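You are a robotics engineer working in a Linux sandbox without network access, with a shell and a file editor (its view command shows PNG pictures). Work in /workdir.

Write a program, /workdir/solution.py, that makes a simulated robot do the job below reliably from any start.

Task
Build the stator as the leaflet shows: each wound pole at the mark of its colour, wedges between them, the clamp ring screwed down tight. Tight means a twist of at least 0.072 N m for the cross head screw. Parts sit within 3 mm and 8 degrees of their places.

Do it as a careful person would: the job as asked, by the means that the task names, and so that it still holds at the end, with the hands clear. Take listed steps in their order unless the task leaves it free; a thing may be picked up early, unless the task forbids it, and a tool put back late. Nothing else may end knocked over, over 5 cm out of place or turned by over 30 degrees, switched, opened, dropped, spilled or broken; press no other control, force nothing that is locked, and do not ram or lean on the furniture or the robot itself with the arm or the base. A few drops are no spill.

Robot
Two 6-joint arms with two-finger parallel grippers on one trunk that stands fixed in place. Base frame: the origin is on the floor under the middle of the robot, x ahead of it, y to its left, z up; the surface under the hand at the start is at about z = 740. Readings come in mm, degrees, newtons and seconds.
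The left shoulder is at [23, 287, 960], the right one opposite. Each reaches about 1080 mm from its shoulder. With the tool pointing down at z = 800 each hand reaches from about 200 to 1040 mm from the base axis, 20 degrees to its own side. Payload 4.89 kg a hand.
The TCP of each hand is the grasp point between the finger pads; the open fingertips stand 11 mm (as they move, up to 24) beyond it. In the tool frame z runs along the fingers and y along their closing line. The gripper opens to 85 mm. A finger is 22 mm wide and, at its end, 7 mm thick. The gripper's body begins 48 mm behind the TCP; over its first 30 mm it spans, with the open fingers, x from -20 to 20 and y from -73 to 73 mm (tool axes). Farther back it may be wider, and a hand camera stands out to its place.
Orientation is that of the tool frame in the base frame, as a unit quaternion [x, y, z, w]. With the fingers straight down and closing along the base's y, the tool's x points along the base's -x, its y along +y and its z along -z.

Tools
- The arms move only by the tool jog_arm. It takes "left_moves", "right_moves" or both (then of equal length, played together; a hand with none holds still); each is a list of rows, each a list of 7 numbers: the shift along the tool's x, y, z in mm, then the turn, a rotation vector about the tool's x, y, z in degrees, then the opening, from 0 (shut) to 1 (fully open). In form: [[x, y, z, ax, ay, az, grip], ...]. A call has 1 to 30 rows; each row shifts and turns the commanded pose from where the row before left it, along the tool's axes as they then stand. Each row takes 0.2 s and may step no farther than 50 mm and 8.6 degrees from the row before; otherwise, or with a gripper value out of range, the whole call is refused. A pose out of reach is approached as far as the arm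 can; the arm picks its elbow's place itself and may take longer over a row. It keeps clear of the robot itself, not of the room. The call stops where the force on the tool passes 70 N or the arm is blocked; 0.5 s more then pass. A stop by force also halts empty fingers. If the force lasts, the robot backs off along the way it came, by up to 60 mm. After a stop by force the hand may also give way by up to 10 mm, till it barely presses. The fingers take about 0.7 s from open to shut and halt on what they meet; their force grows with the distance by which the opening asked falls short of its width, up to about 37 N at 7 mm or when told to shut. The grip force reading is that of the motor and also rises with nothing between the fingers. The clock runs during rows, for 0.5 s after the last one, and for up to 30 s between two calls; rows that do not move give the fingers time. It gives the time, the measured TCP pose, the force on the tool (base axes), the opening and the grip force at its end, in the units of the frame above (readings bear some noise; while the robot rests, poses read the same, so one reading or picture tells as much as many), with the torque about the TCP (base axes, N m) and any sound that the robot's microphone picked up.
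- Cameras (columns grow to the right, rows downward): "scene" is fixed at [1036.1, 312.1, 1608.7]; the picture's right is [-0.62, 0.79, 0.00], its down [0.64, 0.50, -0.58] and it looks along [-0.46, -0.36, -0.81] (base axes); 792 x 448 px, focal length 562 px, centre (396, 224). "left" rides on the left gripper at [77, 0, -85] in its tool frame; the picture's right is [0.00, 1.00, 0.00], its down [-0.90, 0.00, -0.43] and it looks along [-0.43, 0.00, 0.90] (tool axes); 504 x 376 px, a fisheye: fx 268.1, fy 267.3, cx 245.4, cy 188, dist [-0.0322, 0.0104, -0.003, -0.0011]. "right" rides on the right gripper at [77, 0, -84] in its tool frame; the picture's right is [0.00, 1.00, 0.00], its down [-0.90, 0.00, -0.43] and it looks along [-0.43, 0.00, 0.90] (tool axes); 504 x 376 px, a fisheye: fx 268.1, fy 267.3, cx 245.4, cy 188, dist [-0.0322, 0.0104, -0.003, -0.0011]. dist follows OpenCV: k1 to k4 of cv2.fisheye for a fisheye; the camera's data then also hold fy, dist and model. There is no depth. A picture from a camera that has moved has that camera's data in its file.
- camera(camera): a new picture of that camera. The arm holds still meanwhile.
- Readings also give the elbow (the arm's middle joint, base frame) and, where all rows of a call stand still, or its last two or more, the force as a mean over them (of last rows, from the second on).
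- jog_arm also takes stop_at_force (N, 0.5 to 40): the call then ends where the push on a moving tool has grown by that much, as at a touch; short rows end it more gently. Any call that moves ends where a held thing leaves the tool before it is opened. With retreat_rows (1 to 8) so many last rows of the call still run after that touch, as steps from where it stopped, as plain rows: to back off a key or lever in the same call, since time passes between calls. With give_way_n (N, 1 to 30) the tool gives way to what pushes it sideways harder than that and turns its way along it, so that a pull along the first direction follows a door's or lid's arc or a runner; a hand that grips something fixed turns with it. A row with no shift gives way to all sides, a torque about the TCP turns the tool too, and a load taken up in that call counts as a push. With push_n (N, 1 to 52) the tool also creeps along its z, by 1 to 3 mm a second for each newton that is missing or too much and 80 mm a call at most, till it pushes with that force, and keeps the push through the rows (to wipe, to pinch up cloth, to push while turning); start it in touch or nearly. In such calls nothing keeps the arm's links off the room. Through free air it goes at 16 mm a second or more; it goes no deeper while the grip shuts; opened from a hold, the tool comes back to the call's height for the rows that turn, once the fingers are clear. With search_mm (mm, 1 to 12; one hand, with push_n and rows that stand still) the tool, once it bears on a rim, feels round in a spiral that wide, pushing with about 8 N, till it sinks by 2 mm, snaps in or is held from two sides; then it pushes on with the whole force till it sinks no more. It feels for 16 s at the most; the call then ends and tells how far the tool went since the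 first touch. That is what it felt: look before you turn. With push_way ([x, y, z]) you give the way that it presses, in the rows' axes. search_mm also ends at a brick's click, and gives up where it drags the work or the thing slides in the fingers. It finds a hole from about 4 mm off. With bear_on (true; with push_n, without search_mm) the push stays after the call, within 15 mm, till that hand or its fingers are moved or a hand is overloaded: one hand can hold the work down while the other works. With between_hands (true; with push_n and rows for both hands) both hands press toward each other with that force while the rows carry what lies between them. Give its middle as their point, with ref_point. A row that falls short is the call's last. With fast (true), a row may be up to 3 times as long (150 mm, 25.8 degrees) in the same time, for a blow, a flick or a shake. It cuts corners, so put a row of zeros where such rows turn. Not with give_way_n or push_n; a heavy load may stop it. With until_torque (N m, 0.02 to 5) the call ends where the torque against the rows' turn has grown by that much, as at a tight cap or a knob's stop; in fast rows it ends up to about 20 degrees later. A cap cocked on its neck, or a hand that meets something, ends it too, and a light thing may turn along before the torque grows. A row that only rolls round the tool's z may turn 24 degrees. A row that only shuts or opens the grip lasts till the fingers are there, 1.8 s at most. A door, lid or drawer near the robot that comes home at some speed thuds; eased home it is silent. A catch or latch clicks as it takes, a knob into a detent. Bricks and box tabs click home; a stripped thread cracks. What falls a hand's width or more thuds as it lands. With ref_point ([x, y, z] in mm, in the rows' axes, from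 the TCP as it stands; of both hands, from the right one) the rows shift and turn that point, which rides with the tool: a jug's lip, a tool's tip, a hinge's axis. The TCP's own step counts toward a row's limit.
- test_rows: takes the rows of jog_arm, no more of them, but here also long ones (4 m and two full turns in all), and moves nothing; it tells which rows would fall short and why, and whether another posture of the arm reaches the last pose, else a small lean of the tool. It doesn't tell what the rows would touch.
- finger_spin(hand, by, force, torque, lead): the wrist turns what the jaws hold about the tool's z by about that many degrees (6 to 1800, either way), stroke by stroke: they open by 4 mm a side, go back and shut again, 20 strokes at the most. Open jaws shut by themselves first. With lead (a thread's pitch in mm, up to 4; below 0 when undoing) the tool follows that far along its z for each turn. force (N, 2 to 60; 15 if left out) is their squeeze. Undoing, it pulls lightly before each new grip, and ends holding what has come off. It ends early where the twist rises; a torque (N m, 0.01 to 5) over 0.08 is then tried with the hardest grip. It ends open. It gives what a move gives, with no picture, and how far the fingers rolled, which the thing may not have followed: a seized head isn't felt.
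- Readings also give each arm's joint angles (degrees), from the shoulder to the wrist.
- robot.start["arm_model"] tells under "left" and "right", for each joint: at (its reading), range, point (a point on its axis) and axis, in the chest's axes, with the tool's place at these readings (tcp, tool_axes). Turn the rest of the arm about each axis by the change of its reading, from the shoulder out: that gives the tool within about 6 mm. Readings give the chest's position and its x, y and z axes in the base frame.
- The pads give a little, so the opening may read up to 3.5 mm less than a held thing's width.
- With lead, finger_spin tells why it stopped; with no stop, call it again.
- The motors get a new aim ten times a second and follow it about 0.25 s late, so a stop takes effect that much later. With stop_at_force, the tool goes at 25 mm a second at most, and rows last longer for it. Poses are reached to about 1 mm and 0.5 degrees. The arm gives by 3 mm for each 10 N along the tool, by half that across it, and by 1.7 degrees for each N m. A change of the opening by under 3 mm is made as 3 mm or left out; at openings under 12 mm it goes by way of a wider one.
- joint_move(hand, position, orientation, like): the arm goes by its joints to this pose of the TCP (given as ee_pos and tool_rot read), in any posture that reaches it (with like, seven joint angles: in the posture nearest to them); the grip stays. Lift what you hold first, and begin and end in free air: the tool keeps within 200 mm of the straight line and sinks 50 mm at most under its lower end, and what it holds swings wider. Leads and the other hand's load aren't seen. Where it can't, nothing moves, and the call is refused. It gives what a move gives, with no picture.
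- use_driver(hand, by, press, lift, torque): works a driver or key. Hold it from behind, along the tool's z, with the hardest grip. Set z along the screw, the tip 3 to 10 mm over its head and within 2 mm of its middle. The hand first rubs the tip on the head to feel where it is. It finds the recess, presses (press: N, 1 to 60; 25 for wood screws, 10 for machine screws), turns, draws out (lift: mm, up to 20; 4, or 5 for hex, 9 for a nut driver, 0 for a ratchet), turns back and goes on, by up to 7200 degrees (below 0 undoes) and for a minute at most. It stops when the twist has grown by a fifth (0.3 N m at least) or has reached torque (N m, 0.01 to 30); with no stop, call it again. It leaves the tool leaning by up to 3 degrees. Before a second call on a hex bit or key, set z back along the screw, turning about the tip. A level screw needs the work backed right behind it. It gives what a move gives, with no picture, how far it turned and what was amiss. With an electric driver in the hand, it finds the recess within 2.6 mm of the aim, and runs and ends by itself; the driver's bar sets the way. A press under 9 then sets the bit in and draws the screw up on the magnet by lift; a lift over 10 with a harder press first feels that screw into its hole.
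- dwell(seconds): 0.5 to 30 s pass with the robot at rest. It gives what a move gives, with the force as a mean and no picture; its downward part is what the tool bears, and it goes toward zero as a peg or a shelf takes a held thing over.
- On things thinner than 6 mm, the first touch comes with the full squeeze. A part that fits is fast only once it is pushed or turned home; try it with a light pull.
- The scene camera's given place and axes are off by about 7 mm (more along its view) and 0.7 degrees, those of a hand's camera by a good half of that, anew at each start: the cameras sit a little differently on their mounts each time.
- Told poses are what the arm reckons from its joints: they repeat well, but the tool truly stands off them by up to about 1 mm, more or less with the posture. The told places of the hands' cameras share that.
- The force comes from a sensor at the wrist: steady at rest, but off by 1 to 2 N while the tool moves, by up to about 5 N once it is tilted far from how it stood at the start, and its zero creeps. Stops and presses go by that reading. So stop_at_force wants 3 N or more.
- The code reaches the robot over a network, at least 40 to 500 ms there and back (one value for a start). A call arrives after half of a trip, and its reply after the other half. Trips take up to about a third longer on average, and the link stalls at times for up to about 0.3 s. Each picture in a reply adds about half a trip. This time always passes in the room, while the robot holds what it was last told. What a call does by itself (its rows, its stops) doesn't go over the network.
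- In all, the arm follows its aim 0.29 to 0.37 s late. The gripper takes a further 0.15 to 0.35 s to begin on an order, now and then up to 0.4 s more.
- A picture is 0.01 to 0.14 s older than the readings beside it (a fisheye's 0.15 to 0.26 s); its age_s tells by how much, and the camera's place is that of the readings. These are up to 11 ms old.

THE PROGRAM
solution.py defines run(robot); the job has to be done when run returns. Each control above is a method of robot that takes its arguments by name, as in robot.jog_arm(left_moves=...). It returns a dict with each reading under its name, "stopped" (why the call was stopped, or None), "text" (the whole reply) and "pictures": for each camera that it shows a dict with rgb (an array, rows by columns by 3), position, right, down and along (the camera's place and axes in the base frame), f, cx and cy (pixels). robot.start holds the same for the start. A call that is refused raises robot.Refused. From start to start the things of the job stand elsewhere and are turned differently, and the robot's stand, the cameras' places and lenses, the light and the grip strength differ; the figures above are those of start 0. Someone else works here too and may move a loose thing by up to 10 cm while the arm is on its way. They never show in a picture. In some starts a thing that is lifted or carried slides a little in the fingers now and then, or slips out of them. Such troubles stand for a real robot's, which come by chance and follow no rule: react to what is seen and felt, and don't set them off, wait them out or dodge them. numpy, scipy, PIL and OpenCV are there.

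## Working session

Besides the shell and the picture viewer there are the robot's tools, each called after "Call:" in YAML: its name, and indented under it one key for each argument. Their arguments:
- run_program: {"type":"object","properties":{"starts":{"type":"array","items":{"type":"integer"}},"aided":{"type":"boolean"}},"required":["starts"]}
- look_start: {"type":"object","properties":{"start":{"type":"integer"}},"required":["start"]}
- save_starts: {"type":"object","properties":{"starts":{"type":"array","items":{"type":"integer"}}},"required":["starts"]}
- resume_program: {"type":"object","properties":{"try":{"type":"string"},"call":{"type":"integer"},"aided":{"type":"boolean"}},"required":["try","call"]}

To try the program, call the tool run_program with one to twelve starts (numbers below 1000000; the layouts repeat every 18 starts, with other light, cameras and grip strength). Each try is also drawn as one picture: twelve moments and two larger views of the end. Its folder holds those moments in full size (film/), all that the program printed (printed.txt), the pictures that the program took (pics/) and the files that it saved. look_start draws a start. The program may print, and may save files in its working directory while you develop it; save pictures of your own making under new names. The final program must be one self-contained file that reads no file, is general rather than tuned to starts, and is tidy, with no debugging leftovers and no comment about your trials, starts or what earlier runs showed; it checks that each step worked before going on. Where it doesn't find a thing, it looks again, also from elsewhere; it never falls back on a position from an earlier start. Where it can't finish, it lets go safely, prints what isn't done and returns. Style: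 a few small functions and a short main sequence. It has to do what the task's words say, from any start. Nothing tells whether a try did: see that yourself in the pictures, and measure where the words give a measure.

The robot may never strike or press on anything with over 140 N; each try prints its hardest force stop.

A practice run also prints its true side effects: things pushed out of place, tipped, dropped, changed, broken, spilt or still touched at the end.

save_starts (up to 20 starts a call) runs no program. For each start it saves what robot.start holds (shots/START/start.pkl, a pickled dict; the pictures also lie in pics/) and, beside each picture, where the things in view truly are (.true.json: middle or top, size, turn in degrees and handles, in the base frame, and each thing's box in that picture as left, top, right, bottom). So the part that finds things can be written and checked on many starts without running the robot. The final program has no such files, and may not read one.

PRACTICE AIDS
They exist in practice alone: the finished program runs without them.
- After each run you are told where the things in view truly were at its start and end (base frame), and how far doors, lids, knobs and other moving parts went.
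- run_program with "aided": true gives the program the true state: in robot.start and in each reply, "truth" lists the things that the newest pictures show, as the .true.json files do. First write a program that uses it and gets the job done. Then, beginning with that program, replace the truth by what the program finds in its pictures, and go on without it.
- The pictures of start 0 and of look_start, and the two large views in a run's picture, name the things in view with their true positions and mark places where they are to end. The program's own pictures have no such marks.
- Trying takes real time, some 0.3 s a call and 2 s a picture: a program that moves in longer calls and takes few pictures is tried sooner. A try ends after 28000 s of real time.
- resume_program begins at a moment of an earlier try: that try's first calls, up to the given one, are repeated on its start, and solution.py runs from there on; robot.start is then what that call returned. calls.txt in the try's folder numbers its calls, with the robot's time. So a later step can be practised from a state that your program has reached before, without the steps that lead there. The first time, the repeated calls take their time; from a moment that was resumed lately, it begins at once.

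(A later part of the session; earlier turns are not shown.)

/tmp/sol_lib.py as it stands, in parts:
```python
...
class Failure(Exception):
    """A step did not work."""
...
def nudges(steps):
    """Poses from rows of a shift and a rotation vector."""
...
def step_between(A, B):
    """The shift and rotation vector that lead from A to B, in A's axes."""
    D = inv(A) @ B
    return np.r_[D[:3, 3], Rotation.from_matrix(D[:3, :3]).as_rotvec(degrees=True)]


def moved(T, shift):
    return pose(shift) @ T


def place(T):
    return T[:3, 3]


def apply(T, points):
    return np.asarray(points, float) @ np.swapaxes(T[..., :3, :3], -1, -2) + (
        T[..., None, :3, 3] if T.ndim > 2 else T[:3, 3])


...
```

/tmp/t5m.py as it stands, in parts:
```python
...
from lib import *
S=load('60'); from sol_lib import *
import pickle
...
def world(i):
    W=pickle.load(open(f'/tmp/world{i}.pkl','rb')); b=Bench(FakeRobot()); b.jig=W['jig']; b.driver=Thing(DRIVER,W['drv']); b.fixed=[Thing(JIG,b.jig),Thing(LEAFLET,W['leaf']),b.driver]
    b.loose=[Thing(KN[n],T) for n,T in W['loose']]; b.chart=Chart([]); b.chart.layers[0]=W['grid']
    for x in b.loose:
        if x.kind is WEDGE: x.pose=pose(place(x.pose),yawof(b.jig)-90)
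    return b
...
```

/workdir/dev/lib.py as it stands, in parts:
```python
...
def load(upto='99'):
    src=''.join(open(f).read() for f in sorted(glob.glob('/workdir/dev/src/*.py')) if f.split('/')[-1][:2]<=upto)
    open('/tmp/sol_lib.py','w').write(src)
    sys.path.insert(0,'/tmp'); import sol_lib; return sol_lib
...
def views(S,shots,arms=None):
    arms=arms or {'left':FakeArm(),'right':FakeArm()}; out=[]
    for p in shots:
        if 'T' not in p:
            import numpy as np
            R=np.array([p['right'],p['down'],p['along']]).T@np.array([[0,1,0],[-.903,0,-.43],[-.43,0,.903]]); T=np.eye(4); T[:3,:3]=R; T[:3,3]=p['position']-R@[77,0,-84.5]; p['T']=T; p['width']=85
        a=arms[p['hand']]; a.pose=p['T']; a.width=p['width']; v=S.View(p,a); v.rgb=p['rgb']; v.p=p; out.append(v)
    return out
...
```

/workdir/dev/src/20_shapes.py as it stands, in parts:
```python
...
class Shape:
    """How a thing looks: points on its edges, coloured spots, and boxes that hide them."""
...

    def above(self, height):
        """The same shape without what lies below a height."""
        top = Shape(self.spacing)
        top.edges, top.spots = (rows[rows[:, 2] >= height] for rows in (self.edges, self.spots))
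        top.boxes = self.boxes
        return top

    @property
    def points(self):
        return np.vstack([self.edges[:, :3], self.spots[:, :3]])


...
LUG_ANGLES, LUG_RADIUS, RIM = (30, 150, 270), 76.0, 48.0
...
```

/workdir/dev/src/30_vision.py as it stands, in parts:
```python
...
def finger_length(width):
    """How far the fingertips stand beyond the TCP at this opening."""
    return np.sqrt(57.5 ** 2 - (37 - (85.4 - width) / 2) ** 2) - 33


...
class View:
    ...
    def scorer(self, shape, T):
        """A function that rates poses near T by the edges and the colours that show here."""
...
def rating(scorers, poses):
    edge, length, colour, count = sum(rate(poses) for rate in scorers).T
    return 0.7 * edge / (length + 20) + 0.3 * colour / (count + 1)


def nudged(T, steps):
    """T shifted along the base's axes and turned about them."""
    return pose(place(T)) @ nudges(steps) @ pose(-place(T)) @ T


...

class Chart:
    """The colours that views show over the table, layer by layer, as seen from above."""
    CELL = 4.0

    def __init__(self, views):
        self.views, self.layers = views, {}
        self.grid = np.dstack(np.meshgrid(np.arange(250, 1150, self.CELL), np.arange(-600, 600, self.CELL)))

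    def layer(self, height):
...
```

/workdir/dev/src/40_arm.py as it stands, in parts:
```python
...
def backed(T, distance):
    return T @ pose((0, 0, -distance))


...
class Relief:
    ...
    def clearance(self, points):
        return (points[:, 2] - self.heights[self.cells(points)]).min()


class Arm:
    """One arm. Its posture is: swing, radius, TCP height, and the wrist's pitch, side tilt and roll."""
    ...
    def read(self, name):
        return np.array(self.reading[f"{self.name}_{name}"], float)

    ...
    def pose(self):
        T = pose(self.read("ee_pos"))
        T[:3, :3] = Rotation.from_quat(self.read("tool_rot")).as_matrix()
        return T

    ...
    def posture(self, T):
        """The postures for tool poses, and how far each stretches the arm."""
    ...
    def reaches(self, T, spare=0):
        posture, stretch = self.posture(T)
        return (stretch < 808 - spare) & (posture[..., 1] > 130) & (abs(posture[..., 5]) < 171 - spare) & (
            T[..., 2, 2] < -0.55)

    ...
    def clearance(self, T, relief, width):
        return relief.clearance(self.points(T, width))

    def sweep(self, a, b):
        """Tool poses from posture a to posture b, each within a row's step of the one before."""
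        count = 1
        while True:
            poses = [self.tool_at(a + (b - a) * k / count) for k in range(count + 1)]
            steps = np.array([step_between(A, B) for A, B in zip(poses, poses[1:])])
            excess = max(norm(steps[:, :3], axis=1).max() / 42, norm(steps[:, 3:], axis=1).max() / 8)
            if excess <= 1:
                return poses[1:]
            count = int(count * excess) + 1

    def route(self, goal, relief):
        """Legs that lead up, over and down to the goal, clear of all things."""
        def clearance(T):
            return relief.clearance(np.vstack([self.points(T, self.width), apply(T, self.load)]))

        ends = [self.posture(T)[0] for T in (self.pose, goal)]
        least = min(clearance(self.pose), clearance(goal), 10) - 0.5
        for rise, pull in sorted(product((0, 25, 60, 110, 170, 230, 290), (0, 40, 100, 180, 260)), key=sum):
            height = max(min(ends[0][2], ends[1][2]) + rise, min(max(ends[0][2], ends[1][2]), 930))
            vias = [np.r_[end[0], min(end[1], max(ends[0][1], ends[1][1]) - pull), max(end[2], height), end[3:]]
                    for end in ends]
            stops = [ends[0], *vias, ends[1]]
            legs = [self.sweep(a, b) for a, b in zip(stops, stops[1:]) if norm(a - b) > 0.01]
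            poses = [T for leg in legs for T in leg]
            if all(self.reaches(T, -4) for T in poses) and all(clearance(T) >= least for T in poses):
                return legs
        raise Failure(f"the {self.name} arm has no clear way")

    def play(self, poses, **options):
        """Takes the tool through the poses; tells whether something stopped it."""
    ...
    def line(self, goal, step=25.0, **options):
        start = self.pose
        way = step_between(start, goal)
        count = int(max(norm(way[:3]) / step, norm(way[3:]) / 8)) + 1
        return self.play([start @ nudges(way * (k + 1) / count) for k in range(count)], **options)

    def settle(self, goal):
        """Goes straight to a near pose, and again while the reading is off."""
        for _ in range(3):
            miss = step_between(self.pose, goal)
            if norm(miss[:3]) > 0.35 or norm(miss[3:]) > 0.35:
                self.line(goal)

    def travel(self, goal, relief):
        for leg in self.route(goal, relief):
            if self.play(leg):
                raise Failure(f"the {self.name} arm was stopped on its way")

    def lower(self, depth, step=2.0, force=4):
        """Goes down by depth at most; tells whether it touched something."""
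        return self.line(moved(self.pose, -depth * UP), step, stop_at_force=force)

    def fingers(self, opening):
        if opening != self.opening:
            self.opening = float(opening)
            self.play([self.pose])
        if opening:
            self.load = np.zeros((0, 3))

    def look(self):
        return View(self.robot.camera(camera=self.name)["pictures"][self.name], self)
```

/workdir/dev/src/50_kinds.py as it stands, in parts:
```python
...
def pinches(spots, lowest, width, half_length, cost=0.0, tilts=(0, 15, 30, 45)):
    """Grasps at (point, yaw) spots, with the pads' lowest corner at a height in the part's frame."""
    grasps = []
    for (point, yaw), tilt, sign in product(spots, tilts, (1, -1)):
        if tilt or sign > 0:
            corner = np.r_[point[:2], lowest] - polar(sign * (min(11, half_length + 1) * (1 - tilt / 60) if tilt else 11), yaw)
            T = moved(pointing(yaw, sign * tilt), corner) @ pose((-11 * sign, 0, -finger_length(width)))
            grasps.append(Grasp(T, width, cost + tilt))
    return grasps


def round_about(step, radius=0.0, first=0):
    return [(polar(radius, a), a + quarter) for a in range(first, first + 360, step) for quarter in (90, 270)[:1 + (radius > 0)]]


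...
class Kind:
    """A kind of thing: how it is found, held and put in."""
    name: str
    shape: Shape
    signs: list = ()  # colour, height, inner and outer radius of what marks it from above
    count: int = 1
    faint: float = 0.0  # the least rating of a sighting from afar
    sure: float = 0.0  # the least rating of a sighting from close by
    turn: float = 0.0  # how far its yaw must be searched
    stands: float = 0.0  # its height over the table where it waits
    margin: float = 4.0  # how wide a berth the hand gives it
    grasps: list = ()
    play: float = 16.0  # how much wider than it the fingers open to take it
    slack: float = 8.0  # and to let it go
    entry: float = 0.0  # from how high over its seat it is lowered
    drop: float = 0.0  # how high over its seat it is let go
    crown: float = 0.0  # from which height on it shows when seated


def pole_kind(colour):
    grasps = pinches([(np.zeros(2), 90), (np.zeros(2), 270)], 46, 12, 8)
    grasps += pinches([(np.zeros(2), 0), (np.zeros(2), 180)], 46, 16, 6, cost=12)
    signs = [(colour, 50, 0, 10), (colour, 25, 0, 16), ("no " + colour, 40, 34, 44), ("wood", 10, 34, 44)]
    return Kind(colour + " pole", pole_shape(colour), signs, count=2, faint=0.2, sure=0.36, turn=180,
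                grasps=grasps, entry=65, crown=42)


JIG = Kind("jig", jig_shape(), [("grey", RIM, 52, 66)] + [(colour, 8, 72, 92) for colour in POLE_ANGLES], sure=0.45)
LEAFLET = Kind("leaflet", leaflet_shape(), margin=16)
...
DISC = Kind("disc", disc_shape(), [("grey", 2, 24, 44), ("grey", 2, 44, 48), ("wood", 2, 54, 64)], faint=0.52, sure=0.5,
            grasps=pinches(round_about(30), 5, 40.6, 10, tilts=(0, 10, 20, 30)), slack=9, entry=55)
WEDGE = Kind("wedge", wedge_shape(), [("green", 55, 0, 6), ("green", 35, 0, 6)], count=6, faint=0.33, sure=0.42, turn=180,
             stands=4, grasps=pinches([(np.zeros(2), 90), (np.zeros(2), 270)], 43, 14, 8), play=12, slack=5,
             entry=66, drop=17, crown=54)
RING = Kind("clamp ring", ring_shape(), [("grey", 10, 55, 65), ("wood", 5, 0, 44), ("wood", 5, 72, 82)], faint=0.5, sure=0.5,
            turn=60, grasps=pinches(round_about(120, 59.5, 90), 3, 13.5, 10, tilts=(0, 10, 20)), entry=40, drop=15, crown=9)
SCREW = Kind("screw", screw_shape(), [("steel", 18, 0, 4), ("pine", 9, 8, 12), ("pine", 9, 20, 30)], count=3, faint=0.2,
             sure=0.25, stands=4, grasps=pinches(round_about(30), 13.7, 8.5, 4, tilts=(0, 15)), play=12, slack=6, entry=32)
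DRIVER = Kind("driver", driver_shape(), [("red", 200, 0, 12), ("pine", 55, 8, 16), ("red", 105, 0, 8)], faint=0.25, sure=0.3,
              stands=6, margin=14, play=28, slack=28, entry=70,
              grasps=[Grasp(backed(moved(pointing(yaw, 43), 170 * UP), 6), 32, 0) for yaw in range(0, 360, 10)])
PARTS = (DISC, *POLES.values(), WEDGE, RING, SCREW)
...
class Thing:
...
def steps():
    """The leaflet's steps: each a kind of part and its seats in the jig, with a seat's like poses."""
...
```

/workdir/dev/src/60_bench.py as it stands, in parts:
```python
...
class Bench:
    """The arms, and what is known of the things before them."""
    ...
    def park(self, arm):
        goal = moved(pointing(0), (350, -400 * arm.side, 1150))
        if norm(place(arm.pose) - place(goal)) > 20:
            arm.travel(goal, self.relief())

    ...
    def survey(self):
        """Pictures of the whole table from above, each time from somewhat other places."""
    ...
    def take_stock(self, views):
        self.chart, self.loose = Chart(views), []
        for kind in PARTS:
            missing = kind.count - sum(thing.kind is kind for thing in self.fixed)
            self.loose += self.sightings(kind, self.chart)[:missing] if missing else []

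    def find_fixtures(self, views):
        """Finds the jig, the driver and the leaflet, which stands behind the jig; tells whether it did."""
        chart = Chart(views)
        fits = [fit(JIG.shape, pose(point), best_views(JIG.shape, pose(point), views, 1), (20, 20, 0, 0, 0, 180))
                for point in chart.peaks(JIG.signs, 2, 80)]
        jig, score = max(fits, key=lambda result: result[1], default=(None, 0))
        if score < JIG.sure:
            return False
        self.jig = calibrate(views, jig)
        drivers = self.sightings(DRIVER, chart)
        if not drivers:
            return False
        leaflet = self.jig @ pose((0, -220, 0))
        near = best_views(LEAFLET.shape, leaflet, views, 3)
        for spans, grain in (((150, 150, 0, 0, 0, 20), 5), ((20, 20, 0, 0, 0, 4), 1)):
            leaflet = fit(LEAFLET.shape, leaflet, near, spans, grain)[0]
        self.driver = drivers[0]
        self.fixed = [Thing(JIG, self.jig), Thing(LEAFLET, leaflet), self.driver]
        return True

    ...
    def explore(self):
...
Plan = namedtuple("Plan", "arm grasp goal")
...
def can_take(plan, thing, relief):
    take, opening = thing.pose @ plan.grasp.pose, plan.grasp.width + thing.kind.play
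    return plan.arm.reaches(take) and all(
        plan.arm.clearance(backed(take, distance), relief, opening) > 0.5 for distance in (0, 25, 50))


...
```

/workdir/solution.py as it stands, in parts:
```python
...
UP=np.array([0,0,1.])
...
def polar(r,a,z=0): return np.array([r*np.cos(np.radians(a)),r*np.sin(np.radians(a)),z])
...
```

```bash
cd /workdir/dev; python3 - <<'E'
s=open('src/30_vision.py').read()
old=s[s.index("def nudged("):s.index("class Chart")]
new='''def nudged(T, steps, pivot=None):
    """T shifted along and turned about a pivot's axes; by default the base's axes at T's place."""
    pivot = pose(place(T)) if pivot is None else pivot
    return pivot @ nudges(steps) @ inv(pivot) @ T


def fit(shape, T, views, spans, pivot=None, grain=1.0):
    """The pose within spans (shifts and turns) of T that suits the views best, and its rating."""
    pivot = pose(place(T)) if pivot is None else pivot
    points = apply(inv(pivot) @ T, shape.edges[:, :3])
    pixel = grain * min(norm(place(view.camera) - apply(pivot, points.mean(0))) / view.focal[0] for view in views)
    levers = np.radians([np.percentile(norm(np.delete(points, k, 1), axis=1), 80) for k in range(3)])
    step = np.r_[[2 * pixel] * 3, np.minimum(3 * pixel / levers, 15)] * (np.array(spans) > 0)
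    grids = [np.arange(-(span // size), span // size + 1) * size if span else [0] for span, size in zip(spans, step)]
    shifts = np.array(list(product(*grids[:3], [0], [0], [0])))
    starts = []
    for turn in product([0], [0], [0], *grids[3:]):
        scores = rating([view.scorer(shape, nudged(T, turn, pivot)) for view in views], nudged(T, shifts + turn, pivot))
        starts.append((scores.max(), shifts[scores.argmax()] + turn))
    around = np.array(list(product(*[(0, -size, size) if size else [0] for size in step])))
    results = []
    for _, best in sorted(starts, key=lambda start: -start[0])[:4]:
        scorers = [view.scorer(shape, nudged(T, best, pivot)) for view in views]
        for scale in (0.5, 0.5, 0.25, 0.25, 0.12, 0.12, 0.06):
            scores = rating(scorers, nudged(T, best + around * scale, pivot))
            best = best + around[scores.argmax()] * scale
        results.append((nudged(T, best, pivot), scores.max()))
    return max(results, key=lambda result: result[1])


'''
s=s.replace(old,new); open('src/30_vision.py','w').write(s)

s=open('src/60_bench.py').read()
s=s.replace("near, spans, grain)[0]","near, spans, grain=grain)[0]")
open('src/60_bench.py','w').write(s)

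s=open('src/40_arm.py').read()
old=s[s.index("        ends = [self.posture(T)[0] for T in (self.pose, goal)]"):s.index('        raise Failure(f"the {self.name} arm has no clear way")')]
new='''        start, end = (self.posture(T)[0] for T in (self.pose, goal))
        needs = [min(clearance(self.pose), 8) - 1, 8, min(clearance(goal), 8) - 1]
        low, high = sorted((start[2], end[2]))
        for rise, pull in sorted(product((0, 25, 60, 110, 170, 230, 290), (0, 40, 100, 180, 260)), key=sum):
            height, radius = max(low + rise, min(high, 930)), max(start[1], end[1]) - pull
            stops = [start, *(np.r_[p[0], min(p[1], radius), max(p[2], height), p[3:]] for p in (start, end)), end]
            legs = [self.sweep(a, b) for a, b in zip(stops, stops[1:])]
            if all(self.reaches(T, -4) and clearance(T) >= need for leg, need in zip(legs, needs) for T in leg):
                return legs
'''
s=s.replace(old,new)
s=s.replace('''        count = 1
        while True:
            poses = [self.tool_at''','''        count = 1
        while norm(b - a) > 0.01:
            poses = [self.tool_at''').replace('''            count = int(count * excess) + 1
''','''            count = int(count * excess) + 1
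        return []
''')
open('src/40_arm.py','w').write(s)

s=open('src/50_kinds.py').read()
s=s.replace('''    grasps = pinches([(np.zeros(2), 90), (np.zeros(2), 270)], 46, 12, 8)
    grasps += pinches([(np.zeros(2), 0), (np.zeros(2), 180)], 46, 16, 6, cost=12)
''','''    grasps = []
    for askew in (0, 10, -10, 20, -20, 30, -30):
        cost, tilts = (40 + abs(askew), (30, 45, 55)) if askew else (0, (0, 15, 30, 45, 55))
        grasps += pinches(round_about(180, first=askew), 46, 12 + abs(askew) / 5, 8, cost, tilts)
        grasps += pinches(round_about(180, first=askew + 90), 46, 16 + abs(askew) / 8, 6, cost + 12, tilts)
''')
s=s.replace("pinches([(np.zeros(2), 90), (np.zeros(2), 270)], 43, 14, 8)","pinches(round_about(180), 43, 14, 8)")
s=s.replace("13.7, 8.5, 4, tilts=(0, 15))","13.7, 8.5, 4, tilts=(0, 15, 23, 30))")
s=s.replace('''    drop: float = 0.0''','''    bite: float = 0.0  # how high over its seat it may first meet something
    drop: float = 0.0''')
s=s.replace("entry=65, crown=42","entry=68, bite=40, crown=42").replace("slack=9, entry=55","slack=9, entry=58, bite=46").replace("entry=66, drop=17","entry=68, bite=50, drop=17").replace("entry=40, drop=15","entry=40, bite=24, drop=15").replace("slack=6, entry=32","slack=6, entry=34, bite=14")
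open('src/50_kinds.py','w').write(s)
E
cat > src/70_build.py <<'E'

# ------------------------------------------------------------------ putting parts in

def approach(bench, thing, seats):
    """Brings a hand before the thing and finds its exact pose; gives the plan to follow from there."""
    kind, plan, viewer = thing.kind, None, None
    for _ in range(4):
        plan = choose_plan(bench, thing, seats)
        if plan is None:
            raise Failure(f"no hand can take the {kind.name} to its place")
        arm, before = plan.arm, backed(thing.pose @ plan.grasp.pose, 50)
        way = step_between(arm.pose, before)
        if arm is viewer and norm(way[:3]) < 20 and norm(way[3:]) < 20:
            break
        bench.call(arm)
        arm.fingers(plan.grasp.width + kind.play)
        arm.travel(before, bench.relief())
        viewer = arm
        T, score = fit(kind.shape, thing.pose, [arm.look()], (12, 12, 0, 0, 0, kind.turn))
        if score < kind.sure:
            raise Failure(f"the {kind.name} is not where it was")
        thing.pose = T
    return plan


def take(thing, plan):
    """Grips the thing and lifts it a little; gives its pose in the tool frame."""
    arm, grasp, goal = plan.arm, plan.grasp, thing.pose @ plan.grasp.pose
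    arm.fingers(grasp.width + thing.kind.play)
    arm.line(backed(goal, 25))
    arm.settle(backed(goal, 25))
    if not arm.line(goal, 3, stop_at_force=5):
        arm.settle(goal)
        arm.fingers(0)
        if -5 < arm.width - grasp.width < 3:
            arm.load = apply(inv(grasp.pose), thing.kind.shape.points)
            return inv(grasp.pose)
    arm.fingers(grasp.width + thing.kind.play)
    arm.line(backed(goal, 50))
    raise Failure(f"the fingers did not get round the {thing.kind.name}")


def check_held(arm, plan, kind):
    if arm.width < plan.grasp.width - 5.5:
        raise Failure(f"the {kind.name} slipped out of the fingers")


def pads(arm):
    """The tool frame at the middle of the pads' ends."""
    return arm.pose @ pose((0, 0, finger_length(arm.width) - 5))


def held_as_seen(kind, arm, held, view):
    """Where the thing sits in the fingers now."""
    expected = arm.pose @ held
    T, score = fit(kind.shape, expected, [view], (8, 0, 8, 0, 12, 0), pads(arm))
    return inv(arm.pose) @ T if score > rating([view.scorer(kind.shape, expected)], expected[None])[0] + 0.08 else held


def jig_as_seen(bench, view):
    """Where the jig stands by this hand's reckoning."""
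    T, score = fit(JIG.shape, bench.jig, [view], (2.5, 2.5, 0, 0, 0, 0))
    return T if score > 0.3 and gap(place(T), place(bench.jig)) < 3 else bench.jig


def insert(arm, kind, seat, held):
    """Lowers the held thing into its seat, feeling about where it catches; tells whether it is in."""
    put = seat @ inv(held)
    arm.line(moved(put, (kind.bite + 3) * UP))
    arm.settle(moved(put, (kind.bite + 3) * UP))
    for attempt in range(3):
        if attempt:
            arm.play([arm.pose] * 2, push_n=8, search_mm=2, push_way=(-arm.pose[2, :3]).tolist())
        arm.lower(arm.pose[2, 3] - put[2, 3] - (kind.drop or -3), force=8 if attempt else 4)
        if arm.pose[2, 3] - put[2, 3] < kind.drop + 3:
            return True
    return False


def release(arm, kind, plan):
    arm.fingers(plan.grasp.width + kind.slack)
    arm.line(moved(arm.pose, 25 * UP))
    arm.line(backed(arm.pose, 25))


def is_seated(kind, seat, view):
    crown = kind.shape.above(kind.crown)
    T, score = fit(crown, seat, [view], (0, 0, 12, 0, 0, 0))
    return True


def bring(bench, thing, seats):
    """Takes a thing to one of the seats, or to a better place on the table; gives the seat it is now in."""
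    kind = thing.kind
    plan = approach(bench, thing, seats)
    arm, held = plan.arm, take(thing, plan)
    staged = not any(plan.goal is seat for seat in seats)
    arm.line(moved(arm.pose, 25 * UP), 10)
    check_held(arm, plan, kind)
    arm.travel(moved(plan.goal @ plan.grasp.pose, (25 if staged else kind.entry) * UP), bench.relief(but=thing))
    for _ in range(3):
        check_held(arm, plan, kind)
        view = arm.look()
        held = held_as_seen(kind, arm, held, view)
        if staged:
            arm.line(moved(plan.goal @ inv(held), 15 * UP))
            arm.lower(22)
            break
        seat = jig_as_seen(bench, view) @ inv(bench.jig) @ plan.goal
        if insert(arm, kind, seat, held):
            break
        arm.line(moved(seat @ inv(held), kind.entry * UP), 10)
    else:
        raise Failure(f"the {kind.name} does not go in")
    check_held(arm, plan, kind)
    release(arm, kind, plan)
    thing.pose = plan.goal
    if staged:
        return None
    if not is_seated(kind, seat, arm.look()):
        raise Failure(f"the {kind.name} does not sit in its place")
    return plan.goal


def install(bench, kind, seats):
    """Fills all the seats with parts of a kind; each seat is a list of like poses in the jig."""
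    seats, failures = [[bench.jig @ T for T in seat] for seat in seats], 0
    while seats:
        try:
            thing = next((thing for thing in bench.loose if thing.kind is kind), None)
            if thing is None:
                raise Failure(f"a {kind.name} was not found")
            filled = bring(bench, thing, sum(seats, []))
        except Failure as failure:
            failures += 1
            if failures > 4:
                raise
            print(f"Looking again: {failure}.")
            bench.take_stock(bench.survey())
            continue
        if filled is not None:
            seats = [seat for seat in seats if not any(T is filled for T in seat)]
            bench.loose.remove(thing)
            bench.fixed.append(thing)

E
cat > src/80_screws.py <<'E'

# ------------------------------------------------------------------ screwing

HEAD = 63.0  # the height of a screw's head in the jig before it is turned
TIP = DRIVER.shape.below(40)
GRIP = DRIVER.grasps[0].pose
Stroke = namedtuple("Stroke", "axis first turn")


def driver_at(tip, axis, heading):
    return moved(axis @ pose(yaw=heading), tip)


def best_stroke(arm, head, relief):
    """The lean, first heading and turn of the longest stroke that the arm can make on a screw."""
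    outward = np.degrees(np.arctan2(*(head - arm.base)[1::-1]))
    headings, strokes = np.arange(-200, 201, 5), []
    for lean in (0, 2, 4, 6, 8):
        axis = pose(yaw=outward, pitch=-lean)
        tools = [driver_at(head - 5 * UP, axis, heading) @ GRIP for heading in headings]
        free = [arm.reaches(T, 2) and arm.reaches(moved(T, 20 * UP), -3) and arm.clearance(T, relief, 32) > 5 for T in tools]
        for turn in (195, 105):
            firsts = [headings[k] for k in range(turn // 5, len(free)) if all(free[k - turn // 5:k + 1])]
            if firsts:
                strokes.append((turn - 20 * lean, Stroke(axis, firsts[len(firsts) // 2], turn)))
    return max(strokes, key=lambda pair: pair[0], default=(0, None))[1]


class Driver:
    """The screwdriver in a hand, which holds its handle from the side and above."""

    def __init__(self, bench, arm):
        self.bench, self.arm = bench, arm
        self.held = inv(GRIP)

    @property
    def tip(self):
        return place(self.arm.pose @ self.held)

    def measure(self):
        """Sees how the driver sits in the fingers."""
        arm = self.arm
        if arm.width < 20:
            raise Failure("the driver slipped out of the fingers")
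        view, expected = arm.look(), arm.pose @ self.held
        pivot = moved(expected, apply(arm.pose, (0, 0, 6)) - place(expected))
        T = fit(DRIVER.shape, expected, [view], (3, 0, 6, 1.5, 5, 0), pivot)[0]
        T = fit(TIP, T, [view], (0, 0, 0, 1, 1, 0), pivot)[0]
        self.held = inv(arm.pose) @ T
        arm.load = apply(self.held, DRIVER.shape.points)
        return view

    def aim(self, tip, axis, heading):
        self.arm.line(driver_at(tip, axis, heading) @ inv(self.held))
        for _ in range(4):
            if gap(tip, self.tip) > 0.6:
                self.arm.line(moved(self.arm.pose, tip - self.tip))

    def twist(self):
        return self.arm.read("torque")[2]

    def turn(self, head, stroke, usual, careful):
        """One stroke with the tip in the recess; tells whether the screw held against it."""
        arm, count = self.arm, int(np.ceil(stroke.turn / 8.15))
        tip, drift = np.r_[head[:2], self.tip[2]], step_between(self.held, usual)
        poses = [driver_at(tip, stroke.axis, stroke.first - stroke.turn * k / count) @ inv(self.held @ nudges(drift * k / count))
                 for k in range(1, count + 1)]
        push = dict(push_n=10, push_way=(-self.held[:3, 2]).tolist())
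        if not careful:
            tight = arm.play(poses, until_torque=0.5, **push)
            self.held = usual
            return tight
        twists = [self.twist()]
        for k in range(0, count, 2):
            sunk = (self.tip[2] - tip[2]) * UP
            arm.play([moved(T, sunk) for T in poses[k:k + 2]], **push)
            twists.append(self.twist())
            if twists[-1] - min(twists[-3:]) > 0.22:
                arm.play([moved(T, sunk) for T in poses[max(0, k - 1):k + 1][::-1]])
                return True
        self.held = usual
        return False

    def swing_back(self, head, stroke):
        """Lifts the tip off the screw and turns back to where a stroke begins."""
        arm = self.arm
        arm.line(moved(arm.pose, 14 * UP))
        axis_x = (inv(stroke.axis) @ arm.pose @ self.held)[:2, 0]
        behind = (stroke.first - np.degrees(np.arctan2(*axis_x[::-1])) + 60) % 360 - 60
        headings = stroke.first - np.linspace(behind, 0, int(abs(behind) / 8) + 2)[1:]
        arm.play([driver_at(head + 14 * UP, stroke.axis, heading) @ inv(self.held) for heading in headings])

    def drive(self, head, stroke):
        """Turns a screw till it has twice held against the driver."""
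        arm, turned, holds = self.arm, 0, 0
        arm.travel(driver_at(head + 16 * UP, stroke.axis, stroke.first) @ inv(self.held), self.bench.relief(but=self.bench.driver))
        self.measure()
        usual = self.held
        while holds < 2:
            if turned > 5000:
                raise Failure("a screw does not get tight")
            top = head - min(5, 0.8 * turned / 360) * UP
            self.aim(top + 3 * UP, stroke.axis, stroke.first)
            arm.lower(11, 1.01, 3)
            holds = holds + 1 if self.turn(top, stroke, usual, holds or turned + stroke.turn > 1950) else 0
            turned += stroke.turn - 15
            self.swing_back(top, stroke)
            self.measure()


def tighten_screws(bench):
    """Takes the driver from its stand, tightens the screws and puts it back."""
    relief, stand = bench.relief(but=bench.driver), bench.driver
    heads = [apply(bench.jig, polar(LUG_RADIUS, a, HEAD)) for a in LUG_ANGLES]
    for arm in sorted(bench.arms, key=lambda arm: gap(arm.base, place(stand.pose))):
        strokes = [best_stroke(arm, head, relief) for head in heads]
        takes = [plan for plan in (Plan(arm, grasp, stand.pose) for grasp in DRIVER.grasps)
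                 if can_take(plan, stand, relief) and arm.reaches(moved(stand.pose @ plan.grasp.pose, 90 * UP), 3)]
        if takes and all(strokes):
            break
    else:
        raise Failure("no hand can work the driver")
    plan = min(takes, key=lambda plan: np.abs(arm.posture(stand.pose @ plan.grasp.pose)[0][4:]).sum())
    bench.call(arm)
    arm.fingers(60)
    arm.travel(backed(stand.pose @ plan.grasp.pose, 80), bench.relief())
    T, score = fit(DRIVER.shape.above(55), stand.pose, [arm.look()], (8, 8, 0, 0, 0, 0))
    stand.pose = T
    take(stand, plan)
    driver = Driver(bench, arm)
    arm.line(moved(arm.pose, 88 * UP), 10)
    driver.measure()
    home = arm.pose @ driver.held
    for head, stroke in zip(heads, strokes):
        driver.drive(head, stroke)
    arm.travel(home @ inv(driver.held), relief)
    driver.measure()
    arm.settle(moved(home, -25 * UP) @ inv(driver.held))
    arm.lower(68)
    arm.fingers(60)
    arm.line(backed(arm.pose, 80))

E
cat > src/90_main.py <<'E'

# ------------------------------------------------------------------ the job

def run(robot):
    bench = Bench(robot)
    try:
        bench.explore()
        for kind, seats in steps():
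            install(bench, kind, seats)
        tighten_screws(bench)
    except Failure as failure:
        print(f"Not done: {failure}.")
    for arm in bench.arms:
        bench.park(arm)
E
python3 - <<'E'
s=open('/workdir/dev/src/20_shapes.py').read()
old=s[s.index("    def above("):s.index("    @property\n    def points")]
new='''    def between(self, low, high=np.inf):
        """The slice of the shape between two heights."""
        part = Shape(self.spacing)
        part.edges, part.spots = (rows[(rows[:, 2] >= low) & (rows[:, 2] <= high)] for rows in (self.edges, self.spots))
        part.boxes = self.boxes
        return part

'''
open('/workdir/dev/src/20_shapes.py','w').write(s.replace(old,new))
for f in ('70_build','80_screws'):
    s=open(f'/workdir/dev/src/{f}.py').read().replace('.above(','.between(').replace('.below(40)','.between(0, 40)'); open(f'/workdir/dev/src/{f}.py','w').write(s)
E
cat > debug.py <<'E'


# ================================================================== DEBUG
import pickle as _pk, sys as _sys, os as _os, traceback as _tb
_D = dict(shots=0, calls=0, t=0, truth=None)
def _r(x, n=1): return np.round(np.asarray(x, float), n).tolist()
def _who(depth=2):
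    f = _sys._getframe(depth); names = []
    while f and len(names) < 2:
        n = f.f_code.co_name
        if not n.startswith(('_', '<')) and n not in ('play', 'line'): names.append(n)
        f = f.f_back
    return '/'.join(names[::-1])
def _log(*a):
    with open('log.txt', 'a') as f: print(f"[{_D['calls']} {_D['t']:.0f}s]", *a, file=f)
class _Robot:
    def __init__(s, robot): s.robot = robot; s.start = robot.start; s.Refused = robot.Refused
    def __getattr__(s, name):
        def call(**kw):
            r = getattr(s.robot, name)(**kw); _D['calls'] += 1; _D['t'] = r.get('time', _D['t'])
            if r.get('truth'): _D['truth'] = r['truth']
            if name != 'camera':
                n = 'left' if 'left_moves' in kw else 'right'; rows = kw.get(n + '_moves', [])
                opts = {k: v for k, v in kw.items() if k in ('push_n', 'search_mm', 'stop_at_force', 'until_torque')}
                extra = {k: v for k, v in r.items() if not k.startswith(('left', 'right', 'chest', 'text', 'time', 'truth', 'pictures', 'stopped', 'arm_model', 'stops so'))}
                _log('  mv', _who(), n[0], len(rows), opts or '', r[n + '_ee_pos'], 'F', r[n + '_contact_force'], 'Mz', r[n + '_torque'][2], 'w', r[n + '_gripper_width'], (r['stopped'] or '')[:110], extra or '')
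            else: _D['pic'] = r['pictures'][kw['camera']]
            return r
        return call
_look = Arm.look
def _look2(self):
    v = _look(self); v.n = _D['shots']; _D['shots'] += 1
    p = dict(_D['pic']); p.update(tag=_who(), hand=self.name, T=self.pose, width=self.width, truth=_D['truth'], mount=self.mount, n=v.n, call=_D['calls'])
    with open('shots.pk', 'ab') as f: _pk.dump(p, f)
    return v
Arm.look = _look2
_fit = fit
def _true_near(T, shape):
    c = apply(T, (shape.points.min(0) + shape.points.max(0)) / 2)
    L = [t for t in _D['truth'] or [] if norm(np.array(t['centre']) - c) < 22]
    t = min(L, key=lambda t: norm(np.array(t['centre']) - c), default=None)
    return '' if t is None else f"| true {t['name'][:9]} d{_r(np.array(t['centre']) - c)} yaw {t['yaw']} tilt {t['tilt']} z {t['foot_top_z']}"
def fit(shape, T, views, spans, pivot=None, grain=1.0):
    R, s = _fit(shape, T, views, spans, pivot, grain); who = _who()
    if 'calibrate' not in who:
        P = pose(place(T)) if pivot is None else pivot
        d = step_between(np.eye(4), inv(P) @ R @ inv(T) @ P); s0 = rating([v.scorer(shape, T) for v in views], T[None])[0]
        name = next((k.name for k in (*PARTS, JIG, DRIVER, LEAFLET) if k.shape is shape), '')
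        _log('FIT', who, name, 'pic', [v.n for v in views], f'{s0:.2f}->{s:.2f}', 'd', _r(d), 'at', _r(place(R)), round(float(np.degrees(np.arctan2(R[1, 0], R[0, 0])))), _true_near(R, shape) if 'sightings' not in who else '')
        with open('fits.pk', 'ab') as f: _pk.dump(dict(who=who, name=name, pics=[v.n for v in views], T=T, R=R, s=s, s0=s0, spans=spans, pivot=pivot, edges=shape.edges, spots=shape.spots, boxes=shape.boxes, mount=views[0].arm.mount), f)
    return R, s
_calibrate = calibrate
def calibrate(views, jig):
    jig = _calibrate(views, jig)
    _log('CAL', _r(place(jig)), _r(np.degrees(np.arctan2(jig[1, 0], jig[0, 0])), 2), {a.name: _r(step_between(np.eye(4), a.mount), 2) for a in {v.arm for v in views}})
    return jig
_choose = choose_plan
def choose_plan(bench, thing, seats):
    p = _choose(bench, thing, seats)
    _log('PLAN', thing.kind.name, _r(place(thing.pose), 0), p and (p.arm.name, p.grasp.cost, _r(place(p.goal), 0), _r(p.arm.posture(thing.pose @ p.grasp.pose)[0], 0)))
    return p
_finit = Failure.__init__
def _finit2(s, *a): _finit(s, *a); _log('FAILURE', *a)
Failure.__init__ = _finit2
_KINDS = {k.name: k for k in (*PARTS, JIG, DRIVER, LEAFLET)}
def _checkpoint(bench, tag):
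    st = dict(jig=bench.jig, fixed=[(t.kind.name, t.pose) for t in bench.fixed], loose=[(t.kind.name, t.pose) for t in bench.loose], layers={0: bench.chart.layer(0)},
              arms=[(a.mount, a.opening) for a in bench.arms], surveys=bench.surveys, D={k: _D[k] for k in ('calls', 'shots')})
    _pk.dump(st, open(f"state{_D['calls']}.pkl", 'wb')); _log('STATE', tag)
_bring = bring
def bring(bench, thing, seats):
    _checkpoint(bench, thing.kind.name); return _bring(bench, thing, seats)
_tighten = tighten_screws
def tighten_screws(bench):
    _checkpoint(bench, 'driver')
    if not _os.path.exists('/workdir/dev/NODRIVER'): return _tighten(bench)
_RESUME = None
if _RESUME:
    def _explore(bench):
        st = _pk.load(open(_RESUME, 'rb')); bench.jig = st['jig']; bench.surveys = st['surveys']; _D.update(st['D'])
        bench.fixed, bench.loose = ([Thing(_KINDS[n], T) for n, T in st[k]] for k in ('fixed', 'loose'))
        bench.driver = [t for t in bench.fixed if t.kind is DRIVER][0]; bench.chart = Chart([]); bench.chart.layers = st['layers']
        for a, (m, o) in zip(bench.arms, st['arms']): a.mount, a.opening = m, o
    Bench.explore = _explore
    _install = install
    def install(bench, kind, seats):
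        _install(bench, kind, [s for s in seats if not any(t.kind is kind and norm(place(t.pose) - place(bench.jig @ s[0])) < 5 for t in bench.fixed)])
_run = run
def run(robot):
    try: _run(_Robot(robot))
    except Exception: _log(_tb.format_exc()); raise
    _log('END')
E
cat > build.sh <<'E'
#!/bin/bash
# build.sh [final | STATEFILE]
cd /workdir/dev
cat src/*.py > /workdir/solution.py
if [ "$1" != final ]; then
  if [ -n "$1" ]; then sed "s#^_RESUME = None#_RESUME = '$(realpath /workdir/runs/$1)'#" debug.py >> /workdir/solution.py; else cat debug.py >> /workdir/solution.py; fi
fi
python3 -c "import sys; sys.path.insert(0,'/workdir'); sys.dont_write_bytecode=True; import solution; print('ok')"
E
chmod +x build.sh; ./build.sh
sed -i "s/load('60')/load('90')/" /tmp/t5.py /tmp/t5m.py
cat > /tmp/t7.py <<'E'
import sys; sys.path.insert(0,'/tmp')
from t5m import *
for i in range(18):
    b=world(i); b.loose=[]; rel=b.relief(but=b.driver); out=[]
    for a in b.arms:
        st=[best_stroke(a,apply(b.jig,polar(76,x,63)),rel) for x in LUG_ANGLES]
        takes=[g for g in DRIVER.grasps if can_take(Plan(a,g,None),b.driver,rel) and a.reaches(moved(b.driver.pose@g.pose,90*UP),3)]
        out.append((a.name[0],len(takes),[s and (round(np.degrees(np.arccos(s.axis[2,2]))),int(s.first),s.turn) for s in st]))
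    print(i,out)
E
export OMP_NUM_THREADS=1 OPENBLAS_NUM_THREADS=1; python3 /tmp/t7.py; python3 /tmp/t5.py 1 5 7 11 12 13 14
```

```text
ok
0 [('l', 0, [(0, 100, 195), (0, 100, 195), (2, 100, 195)]), ('r', 11, [(0, 95, 195), (0, 85, 195), (0, 85, 195)])]
1 [('l', 0, [(0, 100, 195), (0, 100, 195), (4, 100, 195)]), ('r', 13, [(0, 95, 195), (0, 85, 195), (0, 85, 195)])]
1 dis:r0 red:r0 red:r0 yel:r0 yel:r0 blu:l15 blu:l57S blu:l0 wed:l0 wed:l0 wed:r0 wed:r0 wed:r0 wed:r0 cla:r0 scr:r0 scr:r0 scr:r0 450 1s
5 dis:r0 red:r0 red:r0 yel:r15 yel:r30 blu:l30 blu:r45S blu:r0 wed:r0 wed:r0 wed:r0 wed:r0 wed:r0 wed:r0 cla:r0 scr:r0 scr:r0 scr:r0 437 1s
7 dis:r0 red:r0 red:r0 yel:l0 yel:r0 blu:r90S blu:r0 blu:l57S blu:l0 wed:l0 wed:l0 wed:l0 wed:l0 wed:l0 wed:l0 cla:r0 scr:r0 scr:r0 scr:r0 467 2s
11 dis:l10 red:l0 red:r0 yel:l0 yel:l27 blu:l0^57 blu:l15 wed:r0 wed:r0 wed:r15 wed:l0 wed:l30 wed:l30 cla:r0 scr:r0 scr:l0 scr:l23 483 1s
12 dis:r0 red:r0 red:r0 yel:r0 yel:l0 blu:l0 blu:r115S^25 blu:l0 wed:l0 wed:l0 wed:r0 wed:r0 wed:r0 wed:r0 cla:r0 scr:r0 scr:r0 scr:r0 463 1s
13 dis:r0 red:r0 red:r0 yel:r0 yel:r0 blu:r0 blu:r55S blu:r0 wed:r0 wed:r0 wed:r0 wed:r0 wed:r0 wed:r0 cla:r0 scr:r0 scr:r0 scr:r0 407 1s
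14 dis:r0 red:r0 red:r0 yel:r0 yel:r0 blu:l30 blu:r125S blu:r0 wed:r0 wed:r0 wed:r0 wed:r0 wed:r0 wed:r0 cla:r0 scr:r0 scr:r0 scr:r0 457 1s/tmp/t7.py:8: RuntimeWarning: invalid value encountered in arccos
  out.append((a.name[0],len(takes),[s and (round(np.degrees(np.arccos(s.axis[2,2]))),int(s.first),s.turn) for s in st]))
Traceback (most recent call last):
  File "/tmp/t7.py", line 8, in <module>
    out.append((a.name[0],len(takes),[s and (round(np.degrees(np.arccos(s.axis[2,2]))),int(s.first),s.turn) for s in st]))
                                             ~~~~~^^^^^^^^^^^^^^^^^^^^^^^^^^^^^^^^^^^^
ValueError: cannot convert float NaN to integer
```

```bash
cd /workdir/dev; sed -i 's/np.arccos(s.axis\[2,2\])/np.arccos(min(1,s.axis[2,2]))/' /tmp/t7.py; export OMP_NUM_THREADS=1; python3 /tmp/t7.py
```

```text
0 [('l', 0, [(0, 100, 195), (0, 100, 195), (2, 100, 195)]), ('r', 11, [(0, 95, 195), (0, 85, 195), (0, 85, 195)])]
1 [('l', 0, [(0, 100, 195), (0, 100, 195), (4, 100, 195)]), ('r', 13, [(0, 95, 195), (0, 85, 195), (0, 85, 195)])]
2 [('l', 16, [(0, 55, 105), (0, 55, 105), (8, 55, 105)]), ('r', 0, [(4, 95, 195), (0, 95, 195), (0, 55, 105)])]
3 [('l', 0, [(0, 100, 195), (0, 100, 195), (4, 100, 195)]), ('r', 14, [(0, 100, 195), (0, 85, 195), (0, 85, 195)])]
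4 [('l', 16, [(0, 55, 105), (0, 55, 105), (6, 50, 105)]), ('r', 0, [(4, 95, 195), (0, 100, 195), (0, 50, 105)])]
5 [('l', 0, [(0, 55, 105), (0, 100, 195), (0, 55, 105)]), ('r', 7, [(0, 95, 195), (0, 85, 195), (0, 95, 195)])]
6 [('l', 16, [(0, 55, 105), (0, 55, 105), (6, 50, 105)]), ('r', 0, [(4, 95, 195), (0, 95, 195), (0, 50, 105)])]
7 [('l', 0, [(0, 100, 195), (0, 100, 195), (4, 100, 195)]), ('r', 13, [(0, 95, 195), (0, 85, 195), (0, 85, 195)])]
8 [('l', 16, [(0, 55, 105), (0, 55, 105), (8, 55, 105)]), ('r', 0, [(4, 95, 195), (0, 100, 195), (0, 50, 105)])]
9 [('l', 16, [(0, 55, 105), (0, 55, 105), (6, 50, 105)]), ('r', 0, [(4, 95, 195), (0, 100, 195), (0, 55, 105)])]
10 [('l', 0, [(0, 100, 195), (0, 100, 195), (2, 100, 195)]), ('r', 10, [(0, 95, 195), (0, 85, 195), (0, 85, 195)])]
11 [('l', 17, [(0, 100, 195), (0, 55, 105), (0, 55, 105)]), ('r', 0, [(0, 55, 105), (2, 95, 195), (0, 55, 105)])]
12 [('l', 0, [(0, 100, 195), (0, 100, 195), (2, 100, 195)]), ('r', 11, [(0, 95, 195), (0, 85, 195), (0, 85, 195)])]
13 [('l', 0, [(0, 100, 195), (0, 100, 195), (2, 100, 195)]), ('r', 14, [(0, 95, 195), (0, 85, 195), (0, 85, 195)])]
14 [('l', 0, [(0, 55, 105), (0, 100, 195), (0, 55, 105)]), ('r', 10, [(0, 95, 195), (0, 85, 195), (0, 85, 195)])]
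15 [('l', 0, [(4, 100, 195), (0, 100, 195), (0, 55, 105)]), ('r', 11, [(0, 95, 195), (0, 85, 195), (0, 85, 195)])]
16 [('l', 0, [(0, 100, 195), (0, 100, 195), (2, 100, 195)]), ('r', 10, [(0, 100, 195), (0, 85, 195), (0, 85, 195)])]
17 [('l', 0, [(0, 100, 195), (0, 100, 195), (4, 100, 195)]), ('r', 14, [(0, 95, 195), (0, 85, 195), (0, 85, 195)])]
```

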